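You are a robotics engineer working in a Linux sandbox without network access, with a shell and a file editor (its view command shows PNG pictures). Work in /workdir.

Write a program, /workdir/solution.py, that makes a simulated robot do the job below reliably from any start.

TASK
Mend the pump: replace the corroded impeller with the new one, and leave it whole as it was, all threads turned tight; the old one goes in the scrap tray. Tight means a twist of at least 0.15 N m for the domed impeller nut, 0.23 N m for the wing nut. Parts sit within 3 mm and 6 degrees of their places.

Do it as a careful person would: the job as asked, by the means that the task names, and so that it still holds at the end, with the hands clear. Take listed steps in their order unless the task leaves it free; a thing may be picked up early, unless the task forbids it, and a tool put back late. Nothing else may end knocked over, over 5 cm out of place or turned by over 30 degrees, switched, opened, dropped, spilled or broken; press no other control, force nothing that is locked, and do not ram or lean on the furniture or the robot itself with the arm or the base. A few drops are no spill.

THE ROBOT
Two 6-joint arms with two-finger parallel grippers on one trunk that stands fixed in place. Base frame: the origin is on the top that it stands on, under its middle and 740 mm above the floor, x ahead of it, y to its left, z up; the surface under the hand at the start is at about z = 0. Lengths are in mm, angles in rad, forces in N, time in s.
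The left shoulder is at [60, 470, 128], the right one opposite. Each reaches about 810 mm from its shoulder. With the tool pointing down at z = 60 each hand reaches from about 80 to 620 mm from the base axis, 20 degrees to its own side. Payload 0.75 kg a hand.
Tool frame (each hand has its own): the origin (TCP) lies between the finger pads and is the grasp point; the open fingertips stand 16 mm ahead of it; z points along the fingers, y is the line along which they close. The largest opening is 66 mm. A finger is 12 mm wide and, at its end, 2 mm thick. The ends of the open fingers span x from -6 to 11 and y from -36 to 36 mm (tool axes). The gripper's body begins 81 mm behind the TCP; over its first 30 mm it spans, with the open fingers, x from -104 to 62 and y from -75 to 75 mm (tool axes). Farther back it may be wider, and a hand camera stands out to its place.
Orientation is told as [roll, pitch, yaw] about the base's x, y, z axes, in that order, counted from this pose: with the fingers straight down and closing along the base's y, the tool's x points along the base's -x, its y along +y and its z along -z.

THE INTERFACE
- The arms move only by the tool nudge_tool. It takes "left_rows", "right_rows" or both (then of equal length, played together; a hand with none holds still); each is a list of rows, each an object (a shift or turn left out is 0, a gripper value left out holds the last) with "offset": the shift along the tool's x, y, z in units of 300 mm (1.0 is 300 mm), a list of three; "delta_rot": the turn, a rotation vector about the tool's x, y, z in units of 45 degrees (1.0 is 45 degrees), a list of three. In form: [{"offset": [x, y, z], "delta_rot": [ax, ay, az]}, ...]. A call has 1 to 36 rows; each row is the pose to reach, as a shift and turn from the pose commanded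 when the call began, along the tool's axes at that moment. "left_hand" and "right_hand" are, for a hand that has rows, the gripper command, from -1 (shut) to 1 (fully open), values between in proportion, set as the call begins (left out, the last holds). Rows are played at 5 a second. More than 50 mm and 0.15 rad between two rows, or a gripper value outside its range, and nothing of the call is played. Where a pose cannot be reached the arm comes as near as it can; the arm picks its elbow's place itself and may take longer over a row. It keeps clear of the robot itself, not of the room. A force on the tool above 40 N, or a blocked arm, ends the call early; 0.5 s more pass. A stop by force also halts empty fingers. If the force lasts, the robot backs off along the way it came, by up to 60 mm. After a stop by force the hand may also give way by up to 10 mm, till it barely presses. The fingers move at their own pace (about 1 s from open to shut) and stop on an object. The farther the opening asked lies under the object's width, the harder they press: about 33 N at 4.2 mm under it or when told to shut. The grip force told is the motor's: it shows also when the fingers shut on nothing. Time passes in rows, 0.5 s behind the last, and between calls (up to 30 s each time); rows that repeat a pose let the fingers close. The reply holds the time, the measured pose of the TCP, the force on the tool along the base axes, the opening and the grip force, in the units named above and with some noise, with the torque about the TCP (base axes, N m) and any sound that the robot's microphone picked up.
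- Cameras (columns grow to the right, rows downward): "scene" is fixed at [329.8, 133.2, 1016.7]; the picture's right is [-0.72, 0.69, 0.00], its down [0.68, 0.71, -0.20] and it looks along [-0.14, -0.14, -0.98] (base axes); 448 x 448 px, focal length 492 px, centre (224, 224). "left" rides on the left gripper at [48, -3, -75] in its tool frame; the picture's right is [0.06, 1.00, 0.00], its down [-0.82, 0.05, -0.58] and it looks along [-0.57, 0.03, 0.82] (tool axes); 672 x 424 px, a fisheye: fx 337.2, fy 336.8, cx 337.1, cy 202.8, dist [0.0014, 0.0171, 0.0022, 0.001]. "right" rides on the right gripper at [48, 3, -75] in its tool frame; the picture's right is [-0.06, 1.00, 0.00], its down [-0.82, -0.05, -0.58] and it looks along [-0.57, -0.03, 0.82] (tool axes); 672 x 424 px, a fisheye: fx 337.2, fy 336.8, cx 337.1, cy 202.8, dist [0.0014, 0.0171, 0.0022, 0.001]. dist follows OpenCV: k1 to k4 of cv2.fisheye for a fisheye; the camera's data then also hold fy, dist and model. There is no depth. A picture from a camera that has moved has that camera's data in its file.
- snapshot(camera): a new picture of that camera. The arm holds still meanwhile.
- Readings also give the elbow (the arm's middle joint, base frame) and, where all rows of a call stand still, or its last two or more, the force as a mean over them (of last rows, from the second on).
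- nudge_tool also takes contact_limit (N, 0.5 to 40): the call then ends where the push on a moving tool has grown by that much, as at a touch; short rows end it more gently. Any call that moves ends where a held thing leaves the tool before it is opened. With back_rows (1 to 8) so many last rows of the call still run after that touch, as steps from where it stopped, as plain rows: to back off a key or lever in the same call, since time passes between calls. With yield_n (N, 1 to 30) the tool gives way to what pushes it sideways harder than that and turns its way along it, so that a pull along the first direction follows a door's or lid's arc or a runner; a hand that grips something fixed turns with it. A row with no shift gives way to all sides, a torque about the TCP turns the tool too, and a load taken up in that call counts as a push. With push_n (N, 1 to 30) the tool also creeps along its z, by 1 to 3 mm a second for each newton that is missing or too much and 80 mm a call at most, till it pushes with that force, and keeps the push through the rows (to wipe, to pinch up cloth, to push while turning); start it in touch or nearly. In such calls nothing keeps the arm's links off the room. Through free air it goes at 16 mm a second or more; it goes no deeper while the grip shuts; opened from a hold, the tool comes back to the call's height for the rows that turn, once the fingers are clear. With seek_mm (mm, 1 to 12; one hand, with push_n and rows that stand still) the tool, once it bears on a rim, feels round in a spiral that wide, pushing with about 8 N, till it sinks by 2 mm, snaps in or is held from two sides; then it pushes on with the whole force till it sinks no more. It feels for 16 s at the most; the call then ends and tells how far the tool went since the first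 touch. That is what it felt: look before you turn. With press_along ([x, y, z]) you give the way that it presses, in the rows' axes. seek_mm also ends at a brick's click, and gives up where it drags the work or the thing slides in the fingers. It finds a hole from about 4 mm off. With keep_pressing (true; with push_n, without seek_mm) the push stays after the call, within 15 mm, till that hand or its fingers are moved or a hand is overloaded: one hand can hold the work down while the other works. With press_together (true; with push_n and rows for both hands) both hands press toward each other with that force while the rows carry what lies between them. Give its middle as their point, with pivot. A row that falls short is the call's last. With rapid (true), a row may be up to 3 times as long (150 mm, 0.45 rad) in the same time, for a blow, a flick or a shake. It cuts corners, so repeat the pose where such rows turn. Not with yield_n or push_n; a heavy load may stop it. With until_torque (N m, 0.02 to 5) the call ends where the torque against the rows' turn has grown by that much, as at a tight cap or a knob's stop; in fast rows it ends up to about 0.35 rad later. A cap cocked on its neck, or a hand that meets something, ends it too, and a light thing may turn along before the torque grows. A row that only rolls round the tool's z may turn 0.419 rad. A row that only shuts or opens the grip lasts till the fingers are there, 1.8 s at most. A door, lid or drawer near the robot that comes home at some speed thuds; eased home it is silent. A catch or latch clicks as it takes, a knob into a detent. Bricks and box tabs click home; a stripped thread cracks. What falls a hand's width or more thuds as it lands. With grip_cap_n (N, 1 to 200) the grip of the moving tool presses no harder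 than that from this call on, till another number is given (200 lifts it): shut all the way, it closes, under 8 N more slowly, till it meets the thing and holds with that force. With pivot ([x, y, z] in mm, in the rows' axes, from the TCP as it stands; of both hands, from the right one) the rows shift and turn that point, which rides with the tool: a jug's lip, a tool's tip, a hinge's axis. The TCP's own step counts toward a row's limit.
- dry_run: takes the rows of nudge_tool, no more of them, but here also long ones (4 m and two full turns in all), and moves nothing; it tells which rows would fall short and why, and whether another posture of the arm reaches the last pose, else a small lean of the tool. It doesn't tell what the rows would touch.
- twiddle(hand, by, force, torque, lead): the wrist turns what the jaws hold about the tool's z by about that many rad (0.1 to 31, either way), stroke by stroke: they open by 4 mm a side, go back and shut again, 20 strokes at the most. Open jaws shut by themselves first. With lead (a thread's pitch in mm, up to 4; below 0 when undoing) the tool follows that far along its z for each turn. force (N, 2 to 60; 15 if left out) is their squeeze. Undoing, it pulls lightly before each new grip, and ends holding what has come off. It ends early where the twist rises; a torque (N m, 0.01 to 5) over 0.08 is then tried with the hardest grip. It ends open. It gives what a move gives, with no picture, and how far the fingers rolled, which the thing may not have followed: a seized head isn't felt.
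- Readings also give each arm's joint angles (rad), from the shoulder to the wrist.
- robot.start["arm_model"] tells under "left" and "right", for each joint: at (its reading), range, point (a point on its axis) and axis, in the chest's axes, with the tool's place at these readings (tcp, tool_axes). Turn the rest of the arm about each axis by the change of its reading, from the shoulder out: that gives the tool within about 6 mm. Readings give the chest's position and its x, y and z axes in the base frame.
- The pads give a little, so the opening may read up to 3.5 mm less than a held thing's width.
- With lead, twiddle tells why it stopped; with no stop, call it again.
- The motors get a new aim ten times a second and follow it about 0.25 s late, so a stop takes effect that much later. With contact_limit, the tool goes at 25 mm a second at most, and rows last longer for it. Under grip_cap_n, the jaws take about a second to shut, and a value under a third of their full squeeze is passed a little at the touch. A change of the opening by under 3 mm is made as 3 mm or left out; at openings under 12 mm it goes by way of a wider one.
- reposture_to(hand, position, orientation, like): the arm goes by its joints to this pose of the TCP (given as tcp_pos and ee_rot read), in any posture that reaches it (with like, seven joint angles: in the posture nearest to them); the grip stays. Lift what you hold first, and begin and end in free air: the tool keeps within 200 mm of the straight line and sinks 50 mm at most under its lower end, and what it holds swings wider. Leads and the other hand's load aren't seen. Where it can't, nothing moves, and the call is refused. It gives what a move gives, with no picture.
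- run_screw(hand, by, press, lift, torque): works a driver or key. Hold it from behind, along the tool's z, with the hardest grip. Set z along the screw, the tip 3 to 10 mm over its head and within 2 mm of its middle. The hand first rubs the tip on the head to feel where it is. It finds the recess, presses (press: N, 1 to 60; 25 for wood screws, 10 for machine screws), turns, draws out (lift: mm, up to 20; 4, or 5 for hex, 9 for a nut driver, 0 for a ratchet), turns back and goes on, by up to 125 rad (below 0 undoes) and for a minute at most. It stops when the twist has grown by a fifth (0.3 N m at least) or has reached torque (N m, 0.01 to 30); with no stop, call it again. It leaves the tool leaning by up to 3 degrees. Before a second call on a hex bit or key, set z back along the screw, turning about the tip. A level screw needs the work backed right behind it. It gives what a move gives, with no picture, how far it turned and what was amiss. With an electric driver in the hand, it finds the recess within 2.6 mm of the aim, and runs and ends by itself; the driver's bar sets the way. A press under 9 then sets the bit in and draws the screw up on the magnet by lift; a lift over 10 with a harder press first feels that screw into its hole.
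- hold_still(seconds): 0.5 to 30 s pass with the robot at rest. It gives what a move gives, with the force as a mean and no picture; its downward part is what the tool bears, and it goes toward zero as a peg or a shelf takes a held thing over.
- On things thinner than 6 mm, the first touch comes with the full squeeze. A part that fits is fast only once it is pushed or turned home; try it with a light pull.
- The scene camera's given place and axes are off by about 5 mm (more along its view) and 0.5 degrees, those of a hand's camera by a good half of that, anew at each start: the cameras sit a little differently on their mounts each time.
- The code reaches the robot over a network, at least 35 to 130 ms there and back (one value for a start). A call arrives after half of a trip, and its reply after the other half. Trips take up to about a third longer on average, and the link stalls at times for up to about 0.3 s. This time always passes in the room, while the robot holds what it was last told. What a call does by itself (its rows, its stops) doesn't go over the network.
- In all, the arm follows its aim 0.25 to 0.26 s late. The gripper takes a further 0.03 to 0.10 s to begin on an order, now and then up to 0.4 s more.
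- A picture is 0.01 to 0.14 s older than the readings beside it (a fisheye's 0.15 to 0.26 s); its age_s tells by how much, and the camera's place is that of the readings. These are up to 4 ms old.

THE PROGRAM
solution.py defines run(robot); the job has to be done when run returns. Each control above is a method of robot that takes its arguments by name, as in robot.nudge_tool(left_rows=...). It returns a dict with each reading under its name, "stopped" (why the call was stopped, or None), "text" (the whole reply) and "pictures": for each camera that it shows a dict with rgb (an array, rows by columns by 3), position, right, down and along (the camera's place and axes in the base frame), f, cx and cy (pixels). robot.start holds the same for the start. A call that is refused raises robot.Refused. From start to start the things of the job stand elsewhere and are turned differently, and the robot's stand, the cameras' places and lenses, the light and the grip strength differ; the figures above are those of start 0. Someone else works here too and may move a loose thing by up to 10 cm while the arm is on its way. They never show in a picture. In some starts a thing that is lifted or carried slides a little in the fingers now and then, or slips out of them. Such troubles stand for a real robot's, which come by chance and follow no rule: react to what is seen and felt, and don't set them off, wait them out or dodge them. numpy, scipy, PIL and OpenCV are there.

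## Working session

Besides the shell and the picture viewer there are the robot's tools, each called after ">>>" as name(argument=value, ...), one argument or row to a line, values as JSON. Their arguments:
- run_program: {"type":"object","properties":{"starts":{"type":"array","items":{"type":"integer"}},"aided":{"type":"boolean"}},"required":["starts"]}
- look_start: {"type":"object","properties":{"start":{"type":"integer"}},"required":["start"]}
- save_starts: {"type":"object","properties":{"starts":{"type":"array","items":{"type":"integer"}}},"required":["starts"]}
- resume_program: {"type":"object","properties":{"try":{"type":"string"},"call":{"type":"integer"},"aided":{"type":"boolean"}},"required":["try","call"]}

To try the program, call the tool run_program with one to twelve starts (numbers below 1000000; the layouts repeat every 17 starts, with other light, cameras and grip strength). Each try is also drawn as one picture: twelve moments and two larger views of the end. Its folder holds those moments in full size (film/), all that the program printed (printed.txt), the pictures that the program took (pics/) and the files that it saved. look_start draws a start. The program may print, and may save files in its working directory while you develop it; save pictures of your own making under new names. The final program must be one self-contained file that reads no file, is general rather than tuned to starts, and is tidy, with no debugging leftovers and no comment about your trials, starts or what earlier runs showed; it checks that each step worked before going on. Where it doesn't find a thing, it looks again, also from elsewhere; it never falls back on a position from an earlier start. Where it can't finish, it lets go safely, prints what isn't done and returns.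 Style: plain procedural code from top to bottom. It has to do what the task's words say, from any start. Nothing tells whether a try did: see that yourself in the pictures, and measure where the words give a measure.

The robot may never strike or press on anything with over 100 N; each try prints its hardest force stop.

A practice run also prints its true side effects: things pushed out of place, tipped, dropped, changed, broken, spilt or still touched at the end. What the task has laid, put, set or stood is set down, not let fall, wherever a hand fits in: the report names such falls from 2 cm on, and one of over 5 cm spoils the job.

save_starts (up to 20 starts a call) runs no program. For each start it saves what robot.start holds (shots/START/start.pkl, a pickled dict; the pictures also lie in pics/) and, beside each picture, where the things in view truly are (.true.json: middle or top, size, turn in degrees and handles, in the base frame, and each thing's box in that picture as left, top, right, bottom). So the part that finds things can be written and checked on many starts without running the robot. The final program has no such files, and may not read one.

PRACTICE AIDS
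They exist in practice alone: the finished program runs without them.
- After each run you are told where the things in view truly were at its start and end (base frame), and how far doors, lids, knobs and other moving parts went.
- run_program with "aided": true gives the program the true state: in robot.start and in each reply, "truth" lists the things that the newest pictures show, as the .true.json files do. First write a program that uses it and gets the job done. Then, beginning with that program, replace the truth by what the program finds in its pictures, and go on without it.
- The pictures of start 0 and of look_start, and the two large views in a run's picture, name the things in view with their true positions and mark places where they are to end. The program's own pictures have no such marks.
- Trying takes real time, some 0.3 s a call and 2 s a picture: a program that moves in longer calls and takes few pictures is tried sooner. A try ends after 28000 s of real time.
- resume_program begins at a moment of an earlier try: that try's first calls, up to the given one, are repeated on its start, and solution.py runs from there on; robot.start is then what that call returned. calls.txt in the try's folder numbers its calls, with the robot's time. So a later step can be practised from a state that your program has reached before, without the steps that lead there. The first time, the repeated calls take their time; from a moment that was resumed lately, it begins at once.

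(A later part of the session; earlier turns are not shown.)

```bash
cd /workdir/dev; cat core.py
```

```text
"""Mend the pump: swap the corroded impeller for the new one and close the pump again."""
from types import SimpleNamespace

import cv2
import numpy as np
from numpy.linalg import inv, norm
from scipy.spatial import ConvexHull, cKDTree
from scipy.spatial.transform import Rotation

PI = np.pi
HANDS = ('left', 'right')
DOWN = np.diag([-1.0, 1.0, -1.0])
O = (0, 0)
JOINTS = [0, 1, 3, 4, 5, 6]
FRICTION = np.array([4.2, 8.0, 8.0, 3.0, 2.5, 4.0]) * 1e-3
S = SimpleNamespace()


class Failed(Exception):
    """A step that could not be done."""


class Mishap(Exception):
    """Something went wrong that another try may mend."""


# ---------------------------------------------------------------- poses

def rot(v):
    return cv2.Rodrigues(np.array(v, float))[0]


def rotvec(R):
    return Rotation.from_matrix(R).as_rotvec()


def frame(p=(0, 0, 0), R=np.eye(3)):
    T = np.eye(4)
    T[:3, :3], T[:3, 3] = R, p
    return T


def upright(p, yaw=0.0):
    return frame(p, rot([0, 0, yaw]))


def downward(p, yaw=0.0):
    return frame(p, rot([0, 0, yaw]) @ DOWN)


def apply(T, P):
    return np.asarray(P, float) @ T[:3, :3].T + T[:3, 3]


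def squared(M):
    u, _, v = np.linalg.svd(M)
    return u @ v


def twist(x, c=np.zeros(3)):
    """Shift x[:3] and turn x[3:] about the point c."""
    R = rot(x[3:])
    return frame(c - R @ c + x[:3], R)


def untwist(T, c=np.zeros(3)):
    return np.r_[apply(T, c) - c, rotvec(T[:3, :3])]


def gap(T, goal):
    """The shift and turn from T to the goal, in the base's axes."""
    return np.r_[goal[:3, 3] - T[:3, 3], rotvec(goal[:3, :3] @ T[:3, :3].T)]


def wrap(a, period=2 * PI):
    return (a + period / 2) % period - period / 2


def heading(T):
    """Yaw of a frame, upright or downward, taken from its y axis."""
    return np.arctan2(-T[0, 1], T[1, 1])


def lean(T):
    return np.arccos(np.clip(T[2, 2], -1, 1))


def raised(T, dz):
    return frame([0, 0, dz]) @ T


def backed(T, d):
    return T @ frame([0, 0, -d])


def at_height(T, z):
    return raised(T, z - T[2, 3])


def swung(T, yaw):
    """The pose turned about the vertical through its origin."""
    return frame(T[:3, 3], rot([0, 0, yaw]) @ T[:3, :3])


# ---------------------------------------------------------------- shapes
# An outline is an array of points with their tangents; a solid is a set of bounding planes.

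def arc(c, r, z, n, a0=0.0, a1=2 * PI):
    a = a0 + (a1 - a0) * (np.arange(n) + 0.5) / n
    return np.c_[c[0] + r * np.cos(a), c[1] + r * np.sin(a), np.full(n, z), -np.sin(a), np.cos(a), np.zeros(n)]


def line(a, b, n):
    a, b = np.array(a, float), np.array(b, float)
    return np.c_[a + np.outer((np.arange(n) + 0.5) / n, b - a), np.tile((b - a) / norm(b - a), (n, 1))]


def chain(points, n):
    return np.vstack([line(a, b, n) for a, b in zip(points, points[1:])])


def loop(xy, z, n):
    return np.vstack([line([*xy[i - 1], z], [*xy[i], z], n) for i in range(len(xy))])


def corners(x0, x1, y0, y1):
    return np.array([[x0, y0], [x1, y0], [x1, y1], [x0, y1]], float)


def lozenge(z, big=43.2, small=11.2):
    b = np.arccos((big - small) / STUD)
    c, s = np.cos(b), np.sin(b)
    half = np.vstack([arc((STUD, 0), small, z, 10, -b, b), line([STUD + small * c, small * s, z], [big * c, big * s, z], 20),
                      arc((0, 0), big, z, 22, b, PI - b), line([-big * c, big * s, z], [-STUD - small * c, small * s, z], 20)])
    return np.vstack([half, half * [-1, -1, 1, -1, -1, 1]])


def solid(P, grow=-0.5):
    planes = np.unique(np.round(ConvexHull(np.array(P, float)).equations, 4), axis=0)
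    planes[:, 3] -= grow
    return planes


def prism(xy, z0, z1, grow=-0.5):
    return solid([[p[0], p[1], z] for p in xy for z in (z0, z1)], grow)


def drum(c, r, z0, z1, grow=-0.5):
    return prism(arc(c, r, 0, 20), z0, z1, grow)


def moved_edges(T, M):
    return np.c_[apply(T, M[:, :3]), M[:, 3:] @ T[:3, :3].T]


def repeated(M, n):
    """An outline n times round the z axis."""
    return np.vstack([moved_edges(upright([0, 0, 0], 2 * PI * k / n), M) for k in range(n)])


def moved_solids(T, solids):
    back = inv(T)
    return [planes @ back for planes in solids]


def hidden(P, eye, solids):
    """Which of the points P a solid hides from the eye."""
    out = np.zeros(len(P), bool)
    for planes in solids:
        a, b = P @ planes[:, :3].T + planes[:, 3], eye @ planes[:, :3].T + planes[:, 3]
        t = a / np.where(a == b, 1e-9, a - b)
        enter = np.where((a > 0) & (b <= 0), t, 0).max(1)
        leave = np.where((a <= 0) & (b > 0), t, 1).min(1)
        out |= (enter < leave) & ~((a > 0) & (b > 0)).any(1)
    return out


def shape(edges, solids=(), posts=(), middle=(0, 0, 0)):
    """A thing's edges, what of it blocks the view, and its round posts (x, y, radius, foot, top)."""
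    return SimpleNamespace(edges=np.vstack(edges), solids=list(solids), posts=list(posts), middle=np.array(middle, float))


def joined(*placed):
    """Several shapes, each with its pose, as one."""
    return shape([moved_edges(T, s.edges) for s, T in placed],
                 [p for s, T in placed for p in moved_solids(T, s.solids)],
                 [(*apply(T, [x, y, 0])[:2], r, z0 + T[2, 3], z1 + T[2, 3]) for s, T in placed for x, y, r, z0, z1 in s.posts],
                 apply(placed[0][1], placed[0][0].middle))


def finger_edges(width):
    out = []
    for s in (-1, 1):
        y = s * width / 2
        out += [line([8.3, y, 16.3], [-1.25, y, 16.3], 14)[1:-1], line([-1.25, y, 16.3], [-19.67, y + s * 5.12, -35], 30),
                line([8.5, y + s * 2.03, 16.3], [15.77, y + s * 17.99, -20], 24)]
    return shape(out)


def finger_solids(width, grow=1.0):
    front = [(8.5, 0, 16.3), (-1.3, 0, 16.3), (8.5, 2, 16.3), (-1.3, 2, 16.3), (-24, 6, -47), (-24, 29, -47), (21, 29, -47), (21, 6, -47)]
    root = [(x, d, z) for x, z in ((-24, -47), (21, -47), (30, -55), (30, -81), (-24, -81)) for d in (6, 33)]
    return [solid([(x, s * (width / 2 + d), z) for x, d, z in part], grow) for s in (-1, 1) for part in (front, root)]


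# ---------------------------------------------------------------- pictures

def project(pic, P):
    """Pixels of points given in the camera's axes."""
    P = np.atleast_2d(P)
    if pic.dist is None:
        return P[:, :2] / np.maximum(P[:, 2:], 1e-3) * pic.f + pic.centre
    r = np.hypot(P[:, 0], P[:, 1]) + 1e-9
    a = np.arctan2(r, P[:, 2])
    return P[:, :2] * (a * np.polyval(pic.dist, a * a) / r)[:, None] * pic.f + pic.centre


def sight(pic, uv):
    """Unit rays of pixels, in the camera's axes."""
    m = (np.atleast_2d(uv) - pic.centre) / pic.f
    if pic.dist is None:
        return np.c_[m, np.ones(len(m))] / np.sqrt(1 + (m * m).sum(1))[:, None]
    a = r = norm(m, axis=1) + 1e-9
    for _ in range(8):
        a = r / np.polyval(pic.dist, a * a)
    return np.c_[m * (np.sin(a) / r)[:, None], np.cos(a)]


def on_level(pic, uv, z):
    """Where the rays of pixels meet the height z."""
    d = sight(pic, uv) @ pic.pose[:3, :3].T
    return pic.pose[:3, 3] + d * ((z - pic.pose[2, 3]) / np.minimum(d[:, 2], -1e-3))[:, None]


def in_picture(pic, uv, margin=3):
    return ((uv > margin) & (uv < np.array(pic.rgb.shape[1::-1]) - 1 - margin)).all(1)


def picture(raw, hand=None):
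    pic = SimpleNamespace(rgb=np.asarray(raw['rgb']), hand=hand, centre=np.array([raw['cx'], raw['cy']]),
                          blocks=[], grain=None, tints=None)
    pic.f = np.array([raw['f'], raw.get('fy', raw['f'])])
    pic.dist = np.r_[np.array(raw['dist'])[::-1], 1.0] if 'dist' in raw else None
    pic.pose = pic.told = frame(raw['position'], squared(np.array([raw['right'], raw['down'], raw['along']]).T))
    pic.tones = cv2.GaussianBlur(16 * np.sqrt(pic.rgb.astype(np.float32) + 4), (0, 0), 0.7)
    if hand:
        pic.q, pic.width = S.arms[hand].q, S.now[hand + '_width']
        place_camera(pic)
    return pic


def place_camera(pic):
    """Give a hand's picture its camera pose by the present calibration."""
    pic.pose = camera_pose(pic, S.x)
    pic.mount = mount(pic.hand, S.x)
    pic.tool = pic.pose @ inv(pic.mount)
    pic.blocks = moved_solids(inv(pic.mount), finger_solids(pic.width))


def snapshot(camera):
    raw = S.robot.snapshot(camera=camera)['pictures'][camera]
    return picture(raw, camera if camera in HANDS else None)


def outline(eye, thing):
    """A thing's edges, with the flanks of its round posts as the eye sees them."""
    parts = [thing.edges]
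    for x, y, r, z0, z1 in thing.posts:
        d = eye[:2] - [x, y]
        if norm(d) > 1.3 * r:
            for a in np.arctan2(d[1], d[0]) + np.array([-1, 1]) * np.arccos(r / norm(d)):
                p = [x + r * np.cos(a), y + r * np.sin(a)]
                parts.append(line([*p, z0], [*p, z1], 8))
    return np.vstack(parts)


def in_view(pic, T, thing):
    """The outline of a thing at T (in the camera's axes) that this picture can show."""
    eye = inv(T)[:3, 3]
    M = outline(eye, thing)
    uv, _, stretch = drawn(pic, T, M)
    M = M[in_picture(pic, uv) & (stretch * norm(M[:, :3] - eye, axis=1) > 0.25 * pic.f[0])]
    return M[~hidden(M[:, :3], eye, thing.solids + moved_solids(inv(T), pic.blocks))]


def drawn(pic, T, M):
    """Pixels, normals and pixels per millimetre of an outline."""
    P = apply(T, M[:, :3])
    uv = project(pic, P)
    t = (project(pic, P + 0.1 * M[:, 3:] @ T[:3, :3].T) - uv) * 10
    stretch = norm(t, axis=1) + 1e-9
    return uv, np.c_[-t[:, 1], t[:, 0]] / stretch[:, None], stretch


def nearest_edges(pic, uv, n, sigma):
    """Distance along each normal to the likeliest edge, and a weight for it."""
    reach = int(2.5 * sigma + 2)
    s = np.arange(-reach, reach + 0.1, 0.5)
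    cut = 0
    for side in (-1.5, 0, 1.5):
        q = (uv[:, None] + s[None, :, None] * n[:, None] + side * (n[:, ::-1] * [1, -1])[:, None]).astype(np.float32)
        cut = cut + cv2.remap(pic.tones, q[..., 0], q[..., 1], cv2.INTER_LINEAR, borderMode=cv2.BORDER_REPLICATE) / 3
    s, m = s[2:-2], norm(cut[:, 4:] - cut[:, :-4], axis=2) / 2
    mid = m[:, 1:-1]
    merit = np.where((mid >= m[:, :-2]) & (mid > m[:, 2:]) & (mid > 2.5), np.sqrt(mid) * np.exp(-0.5 * (s[1:-1] / sigma) ** 2), 0)
    i, j = np.arange(len(uv)), merit.argmax(1) + 1
    a, b, c = m[i, j - 1], m[i, j], m[i, j + 1]
    weight = np.where(merit.max(1) > 0, np.minimum(b / 12, 1), 0)
    return np.where(weight > 0, s[j] + 0.25 * (a - c) / np.minimum(a - 2 * b + c, -1e-6), 0), weight


def refine(pic, T, thing, spread, sigmas=(3, 2, 1.5, 1, 1, 1), about=None):
    """Fit the pose T (in the camera's axes) of a thing to the picture's edges; spread is its doubt about the pose `about`."""
    c = thing.middle
    prior = inv(np.diag(np.square(spread)) if np.ndim(spread) == 1 else spread)
    back = inv(T if about is None else about)
    steps = np.diag([1e-2] * 3 + [1e-4] * 3)
    for sigma in sigmas:
        M = in_view(pic, T, thing)
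        if len(M) < 12:
            return SimpleNamespace(T=T, score=0.0, count=0, merit=0.0)
        uv, n, _ = drawn(pic, T, M)
        off, weight = nearest_edges(pic, uv, n, sigma)
        J = np.array([((project(pic, apply(T @ twist(e, c), M[:, :3])) - uv) * n).sum(1) / e.sum() for e in steps]).T
        x0, x = untwist(back @ T, c), np.zeros(6)
        for _ in range(5):
            w = 0.5 * weight / (1 + ((off - J @ x) / (0.5 * sigma)) ** 2) / sigma ** 2
            info = J.T @ (J * w[:, None])
            x = np.linalg.solve(info + prior, J.T @ (w * off) - prior @ x0)
        T = T @ twist(x, c)
    score = np.mean(np.sqrt(weight) * np.exp(-0.5 * ((off - J @ x) / 0.7) ** 2))
    return SimpleNamespace(T=T, score=score, count=len(M), merit=(score - 0.25) * len(M), info=info, edges=M)


def best_shifts(pic, T, thing, reach, keep=1):
    """Slide a thing's outline over the picture: the best matches, each as (merit, pose)."""
    if pic.grain is None:
        gx, gy = (cv2.Sobel(pic.tones, cv2.CV_32F, *d) / 8 for d in ((1, 0), (0, 1)))
        a, b, c = (gx * gx).sum(2), (gx * gy).sum(2), (gy * gy).sum(2)
        pic.grain = cv2.GaussianBlur(np.dstack([a - c, 2 * b]) / (a + c + 30)[..., None], (0, 0), 1.2)
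    M = in_view(pic, T, thing)
    if len(M) < 12:
        return []
    uv, n, _ = drawn(pic, T, M[::1 + len(M) // 200])
    grain = cv2.copyMakeBorder(pic.grain, reach, reach, reach, reach, cv2.BORDER_CONSTANT)
    size = 2 * reach + 1
    merit = np.zeros((size, size), np.float32)
    for (u, v), (a, b) in zip(np.round(uv).astype(int), n):
        merit += grain[v:v + size, u:u + size] @ np.float32([a * a - b * b, 2 * a * b]) / len(uv)
    out, middle = [], apply(T, thing.middle)
    for _ in range(keep):
        v, u = np.unravel_index(merit.argmax(), merit.shape)
        ray = sight(pic, project(pic, middle) + [u - reach, v - reach])[0]
        out.append((merit[v, u] * np.sqrt(len(M)), frame(ray * norm(middle) - middle) @ T))
        merit[max(v - 4, 0):v + 5, max(u - 4, 0):u + 5] = -1
    return out


def search(pic, guesses, thing, reach, spread, tries=4):
    """The best fit of a thing near any of the guessed poses (in the camera's axes)."""
    found = sorted((m for T in guesses for m in best_shifts(pic, T, thing, reach, 2)), key=lambda m: -m[0])
    fits = [refine(pic, T, thing, spread, (4, 3, 2, 1.5, 1, 1, 1)) for _, T in found[:tries]]
    return max(fits, key=lambda f: f.merit, default=SimpleNamespace(T=guesses[0], score=0.0, count=0, merit=0.0))


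# ---------------------------------------------------------------- the arms
# S.x holds, for each arm, six joint offsets, two sags and six errors of the camera's mount; then the pump's x, y and yaw.

def forward(hand, q):
    """The tool's pose at these joint angles, and its Jacobian."""
    arm = S.arms[hand]
    T, axes = S.chest, []
    for axis, point, turn in zip(arm.axes, arm.points, q - arm.at):
        axes.append((T[:3, :3] @ axis, apply(T, point)))
        T = T @ twist(np.r_[0, 0, 0, axis * turn], point)
    T = T @ arm.tool
    a, p = np.array(axes).transpose(1, 0, 2)
    return T, np.hstack([np.cross(a, T[:3, 3] - p), a]).T


def read_joints(hand):
    """Joint angles from the pose reading, which is finer than the joints' own."""
    goal = read_pose(hand)
    q = np.array(S.now[hand + '_joint angles'])[JOINTS]
    weights = np.array([1, 1, 1, 100, 100, 100])
    for _ in range(3):
        T, J = forward(hand, q)
        J = J * weights[:, None]
        q = q + np.linalg.solve(J.T @ J + 100 * np.eye(6), J.T @ (gap(T, goal) * weights))
    return q


def read_pose(hand):
    return frame(S.now[hand + '_tcp_pos'], Rotation.from_euler('xyz', S.now[hand + '_ee_rot']).as_matrix() @ DOWN)


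def true_pose(hand, q, x):
    """The tool's pose and Jacobian at these readings, with the joints' offsets and sag."""
    own = x[14 * HANDS.index(hand):]
    q = q + own[:6]
    lever = forward(hand, q)[1][2, 1:3] / 400
    return forward(hand, q + np.r_[0, own[6:8] * lever, 0, 0, 0])


def mount(hand, x):
    return twist(x[14 * HANDS.index(hand) + 8:][:6], S.arms[hand].mount[:3, 3]) @ S.arms[hand].mount


def camera_pose(pic, x):
    read = pic.told @ inv(S.arms[pic.hand].mount)
    return true_pose(pic.hand, pic.q, x)[0] @ inv(forward(pic.hand, pic.q)[0]) @ read @ mount(pic.hand, x)


def tool(hand):
    return true_pose(hand, S.arms[hand].q, S.x)[0]


def pump_pose(x=None):
    x = S.x if x is None else x
    return upright([x[28], x[29], 0], x[30])


def foresee(expect, c):
    """How the pose expect(x) changes with the calibration, as twists about c."""
    T = expect(S.x)
    back = inv(T)
    steps = np.diag(np.where(np.diag(S.P) > 0.1, 1e-2, 1e-4))
    return T, np.array([untwist(back @ expect(S.x + e), c) / e.sum() for e in steps]).T


def learn(expect, fit, c, slack):
    """Take a fitted pose into the calibration (an iterated Kalman step)."""
    noise = inv(fit.info + np.diag([1e-3] * 3 + [1.0] * 3)) + np.diag(np.square(slack))
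    before = S.x
    for _ in range(2):
        T, H = foresee(expect, c)
        gain = S.P @ H.T @ inv(H @ S.P @ H.T + noise)
        S.x = before + gain @ (untwist(inv(T) @ fit.T, c) + H @ (S.x - before))
    S.P = S.P - gain @ H @ S.P


def solve_arm(hand, goal, q):
    """The readings at which the tool truly stands at the goal, going on from q; None if that leads too near a joint's limit."""
    low, high = S.arms[hand].limits.T
    low, high = np.minimum(low + [0.04, 0.04, 0.17, 0.04, 0.04, 0.04], q - 0.001), np.maximum(high - 0.04, q + 0.001)
    for _ in range(25):
        T, J = true_pose(hand, q, S.x)
        miss = gap(T, goal)
        if norm(miss[:3]) < 0.02 and norm(miss[3:]) < 1e-4:
            return q if ((q > low) & (q < high)).all() else None
        step = np.linalg.lstsq(J, miss, rcond=None)[0]
        q = q + step * min(1, 0.4 / np.abs(step).max())
    return None


def call(control, **arguments):
    reply = getattr(S.robot, control)(**arguments)
    S.now.update(reply)
    for hand in HANDS:
        S.arms[hand].q = read_joints(hand)
    return reply


def as_row(T):
    return {'offset': (T[:3, 3] / 300).tolist(), 'delta_rot': (rotvec(T[:3, :3]) / (PI / 4)).tolist()}


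def nudge(hand, rows, aim, opening=None, **options):
    """Play rows that end at the joint angles `aim`, and check that the hand got through and still has its load."""
    if opening is not None:
        options[hand + '_hand'] = float(np.clip(opening / 33 - 1, -1, 1))
    part, width = load(hand), S.now[hand + '_width']
    reply = call('nudge_tool', **{hand + '_rows': rows}, **options)
    S.arms[hand].aim = aim
    stopped = reply['stopped'] or next((key for key in reply if 'out of reach' in key), None)
    if stopped:
        lose_aim(hand)
    if part and reply[hand + '_width'] < 2:
        part.T, part.hand, part.lost = where(part), None, True
        raise Mishap(f'the {part.name} slipped out of the fingers')
    if part and reply[hand + '_width'] < 6 < width:
        part.held = raised(part.held, 8)
        raise Mishap(f'the {part.name} has all but slipped out of the fingers')
    if stopped:
        raise Mishap(stopped)
    return reply


def send(hand, aims, **options):
    """Command these joint angles in turn, with rows put in where a step would be too long."""
    arm = S.arms[hand]
    steps = [arm.aim]
    for aim in aims:
        step = gap(forward(hand, steps[-1])[0], forward(hand, aim)[0])
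        steps += list(np.linspace(steps[-1], aim, int(max(norm(step[:3]) / 45, norm(step[3:]) / 0.14)) + 2)[1:])
    for i in range(1, len(steps), 36):
        back, some = inv(forward(hand, arm.aim)[0]), steps[i:i + 36]
        reply = nudge(hand, [as_row(back @ forward(hand, aim)[0]) for aim in some], some[-1], **options)
    return reply


def play(hand, path, free=True, **options):
    """Lead the joints through a path, each commanded ahead by its droop and friction, and learn these from where they end."""
    arm = S.arms[hand]
    start, last, aims, side = arm.q, arm.q, [arm.aim], np.zeros(6)
    for point in path:
        going = np.abs(point - last) > 0.0007
        side, last = np.where(going, np.sign(point - last), side), np.where(going, point, last)
        aims.append(np.where(going, point + arm.lead[:, 0] + side * arm.lead[:, 1], aims[-1]))
    reply = send(hand, aims[1:], **options)
    if free and norm(forward(hand, arm.q)[1][:3] @ (arm.aim - arm.q - arm.lead[:, 0])) > 25:
        if norm(reply[hand + '_wrist_force']) < 10:
            lose_aim(hand)
        raise Mishap(f'the {hand} hand does not get where it is sent')
    arm.doubt[:, 0, 0] += 3e-4 ** 2 + (0.008 * np.abs(arm.q - start)[:5].max()) ** 2
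    for j in np.flatnonzero(side) if free else []:
        H = np.array([1, side[j]])
        gain = arm.doubt[j] @ H / (H @ arm.doubt[j] @ H + 1.3e-3 ** 2)
        arm.lead[j] += gain * (arm.aim[j] - arm.q[j] - H @ arm.lead[j])
        arm.doubt[j] -= np.outer(gain, H @ arm.doubt[j])
    arm.lead[:, 1] = np.clip(arm.lead[:, 1], 0.3 * FRICTION, 1.8 * FRICTION)
    return reply


def relax(hand, rows=1, **options):
    """Command the pose that the hand has, so that it presses on nothing."""
    arm = S.arms[hand]
    return send(hand, [arm.q + arm.lead[:, 0]] * rows, **options)


def lose_aim(hand):
    """After a stop the commanded pose is known only roughly."""
    arm = S.arms[hand]
    arm.aim = arm.q + arm.lead[:, 0]
    arm.doubt[:, 0, 0] += 0.01 ** 2


def route(hand, goal, step, start=None, q=None):
    """Joint angles along the straight way to the goal, rolling whichever way the wrist allows; None if there is none."""
    start = tool(hand) if start is None else start
    q = S.arms[hand].q if q is None else q
    D = start[:3, :3].T @ goal[:3, :3]
    roll = np.arctan2(D[1, 0] - D[0, 1], D[0, 0] + D[1, 1])
    tip = rotvec(D @ rot([0, 0, -roll]))
    shift = goal[:3, 3] - start[:3, 3]
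    for roll in (roll, roll - np.copysign(2 * PI, roll)):
        n = int(max(norm(shift) / step, np.hypot(norm(tip), roll) / 0.11)) + 1
        path = [q]
        for s in np.arange(1, n + 1) / n:
            between = frame(start[:3, 3] + s * shift, start[:3, :3] @ rot(s * tip) @ rot([0, 0, s * roll]))
            path.append(solve_arm(hand, between, path[-1]))
            if path[-1] is None:
                break
        else:
            return path[1:]
    return None


def move(hand, goal, step=30.0, **options):
    """Go straight to the goal."""
    path = route(hand, goal, step)
    if path is None:
        raise Mishap(f'the {hand} arm cannot reach {goal[:3, 3].round()}')
    return play(hand, path + path[-1:] * (2 if len(path) > 1 else 1), **options)


def trim(hand, goal, deep, point=(0, 0, 15)):
    """Correct until a point of the tool is over its goal, and within `deep` of its height. The fine part falls to few joints, as each one sticks."""
    arm = S.arms[hand]
    for slack in (0, 0, 0.1, 0.2, 0.4, 0.6, 0.8):
        T, J = true_pose(hand, arm.q, S.x)
        miss, low = apply(goal, point) - apply(T, point), deep + 1.5 * slack
        if norm(S.now[hand + '_wrist_force']) > 16:
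            return
        if norm(miss[:2]) > 3.5 or abs(miss[2]) > 5 or norm(gap(T, goal)[3:]) > 0.03:
            move(hand, goal, 8)
        elif norm(miss[:2]) > 0.6 + slack or abs(miss[2]) > low:
            joints = [3, 4, 1][:2 + int(abs(miss[2]) > low)]
            swing = (J[:3] + np.cross(J[3:].T, T[:3, :3] @ point).T)[:len(joints), joints]
            step = np.zeros(6)
            step[joints] = np.linalg.solve(swing.T @ swing + 100 * np.eye(len(joints)), swing.T @ miss[:len(joints)])
            play(hand, [arm.q + 0.8 * step] * 2)
        else:
            return


def spin(hand):
    """Which way the last joint turns when the tool rolls forward."""
    T, J = forward(hand, S.arms[hand].q)
    return np.sign(J[3:, 5] @ T[:3, 2])


def roll(hand, angle, pitch=0.0, step=0.39, wait=0, **options):
    """Roll the tool about its z, following a thread of this pitch; a positive angle screws in."""
    arm = S.arms[hand]
    n = int(abs(angle) / step) + 1
    lead = pitch / (2 * PI)
    rows = [{'offset': [0, 0, a * lead / 300], 'delta_rot': [0, 0, a * 4 / PI]} for a in np.arange(1, n + 1) * angle / n]
    goal = forward(hand, arm.aim)[0] @ upright([0, 0, angle * lead], angle)
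    aim = arm.aim + [0, 0, 0, 0, 0, spin(hand) * angle]
    for _ in range(2):
        T, J = forward(hand, aim)
        aim = aim + np.linalg.solve(J, gap(T, goal))
    return nudge(hand, [{}] * wait + rows, aim, **options)


def wake(robot):
    S.robot, S.now, S.arms = robot, dict(robot.start), {}
    S.chest = frame(np.round(S.now['chest position']), squared(np.array(S.now['chest axes']).T))
    for hand in HANDS:
        model = S.now['arm_model'][hand]
        axes, points, at, limits = (np.array(model[k], float)[JOINTS] for k in ('axis', 'point', 'at', 'range'))
        S.arms[hand] = SimpleNamespace(axes=axes / norm(axes, axis=1)[:, None], points=points, at=at, limits=limits,
                                       q=at, aim=at, lead=np.c_[np.zeros(6), FRICTION],
                                       doubt=np.array([np.diag([0.01, 0.3 * f]) ** 2 for f in FRICTION]),
                                       tool=frame(model['tcp'], squared(np.array(model['tool_axes']).T)),
                                       mount=inv(read_pose(hand)) @ picture(S.now['pictures'][hand]).told)
        S.arms[hand].q = S.arms[hand].aim = read_joints(hand)
    S.x, S.dice = np.zeros(31), np.random.default_rng(0)
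    S.P = np.diag(np.square(2 * [0.015, 0.015, 0.02, 0.05, 0.05, 0.06, 0.01, 0.01, 2.5, 2.5, 2.5, 0.005, 0.005, 0.005] + [30, 30, 0.2]))
    S.calibrated = {hand: calibrate_mount(picture(S.now['pictures'][hand], hand)) for hand in HANDS}


def calibrate_mount(pic):
    """Find how the camera sits on the hand from the outline of the open fingers."""
    fingers = finger_edges(pic.width)
    pic.blocks = []
    fit = search(pic, [frame([0, 0, dz]) @ inv(pic.mount) for dz in (-4, 0, 4)], fingers, 22, [3, 3, 3, 0.006, 0.006, 0.006])
    if fit.score > 0.6:
        learn(lambda x: inv(mount(pic.hand, x)), fit, fingers.middle, [0.1, 0.1, 0.1, 0.002, 0.002, 0.002])
    return fit.score > 0.6


# ---------------------------------------------------------------- the parts
# The pump's frame: origin on the bench under the shaft, x along the studs, y toward the outlet.

STUD = 58.0
BOLTS = [(a * 55, b * 50.2) for a in (-1, 1) for b in (-1, 1)]
MOTOR = shape([loop(corners(-66.5, 66.5, -61.7, 61.7), z, 24) for z in (0, 6)] + [lozenge(85)[::2]]
              + [loop(arc(c, 6.8, 0, 6, -PI / 6, 11 * PI / 6)[:, :2], 12.2, 2) for c in BOLTS],
              [prism(corners(-66.5, 66.5, -61.7, 61.7), -5, 6, -0.3), drum(O, 44, 6, 85), prism(lozenge(0)[::4], 85, 96),
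               prism(corners(-19, 19, -61, -40), 28, 72)], middle=(0, 0, 125))
CASING = shape([lozenge(28.7), arc(O, 17.6, 56.5, 50), arc(O, 13.9, 56.5, 44), loop(corners(-3.1, 3.1, -43.6, -30), 29.8, 4)],
               [prism(lozenge(0)[::4], 0, 6), prism(lozenge(0)[::4], 25.5, 28.7), drum(O, 42, 0, 28.7), drum(O, 17.6, 28, 56.5),
                prism(corners(-10, 10, 40, 66), 5, 25), drum((STUD, 0), 9, 0, 31), drum((-STUD, 0), 9, 0, 31)],
               [(0, 0, 17.6, 31, 55)], (0, 0, 40))
WING_HUB = shape([arc(O, 8.4, 10.0, 24)], [drum(O, 8.5, 0, 10), prism(corners(-17, 17, -2, 2), 4, 22)], middle=(0, 0, 10))
STUDS = [(STUD, 0), (-STUD, 0)]
FLANGE = shape([lozenge(96, 41.6, 10.8), arc(O, 41.3, 96, 80), arc(O, 35.45, 97.6, 80)] + [arc(c, 2.9, 138.1, 12) for c in STUDS],
               [drum(c, 4, 96, 137.3, -0.3) for c in STUDS], [(*c, 4, 98, 137) for c in STUDS])
SHAFT = shape([arc(O, 13.6, 107.2, 30), arc(O, 6.1, 125.7, 20), arc(O, 2.9, 137.5, 12)],
              [drum(O, 6.1, 96, 125.7, -0.3), drum(O, 4, 96, 136.7, -0.3)], [(0, 0, 6.1, 108, 124.7), (0, 0, 4, 127.7, 136.5)])
EAR = [(5.8, 10.0), (12.3, 21.9), (16.8, 20.7), (16.7, 12.3), (10.9, 4.2)]
WING_NUT = shape([arc(O, r, z, n) for r, n in ((8.3, 40), (4.2, 24)) for z in (0, 10)]
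                 + [repeated(chain([(x, y, z) for x, z in EAR], 7), 2) for y in (-1.65, 1.65)]
                 + [repeated(line((x, -1.65, z), (x, 1.65, z), 3), 2) for x, z in EAR[1:4]],
                 [drum(O, 8.3, 0, 10, -0.3)] + [solid([(s * x, y, z) for x, z in EAR for y in (-1.65, 1.65)], -0.3) for s in (-1, 1)],
                 [(0, 0, 8.3, 0, 10)], (0, 0, 10))
DOMED_NUT = shape([arc(O, 10.0, 0, 40), arc(O, 4.2, 0, 44), arc(O, 10.1, 12.8, 40), arc(O, 8.6, 16.6, 40), arc(O, 8, 19, 4)],
                  [drum(O, 10.1, 0, 12.8, -0.3), drum(O, 8.6, 12, 16.6, -0.3)], [(0, 0, 10.1, 0, 12.8)], (0, 0, 10))
VANE = np.array([(12.0, 0.25, 10.3), (16.55, 4.35, 10.3), (19.45, 11.85, 10.3), (18.05, 19.6, 10.3)])
KEYWAY = chain([(6, 3, 20.3), (8.4, 3, 20.3), (8.4, -3, 20.3), (6, -3, 20.3)], 4)
BORE = np.vstack([KEYWAY, arc(O, 6.7, 20.3, 24, 0.46, 2 * PI - 0.46)])
IMPELLER = shape([arc(O, 27.55, 3, 70), arc(O, 27.55, 0, 70), arc(O, 11.2, 20.3, 44), BORE, BORE * [1, 1, 0, 1, 1, 1]]
                 + [repeated(chain(VANE, 4) + s * np.pad(np.cross(chain(VANE, 4)[:, 3:], [0, 0, 1.2]), ((0, 0), (0, 3))), 6) for s in (-1, 1)],
                 [drum(O, 11.2, 0, 20.3, -0.3), drum(O, 27.55, 0, 3, -0.3)], [(0, 0, 11.2, 10, 20)], (0, 0, 10))
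```

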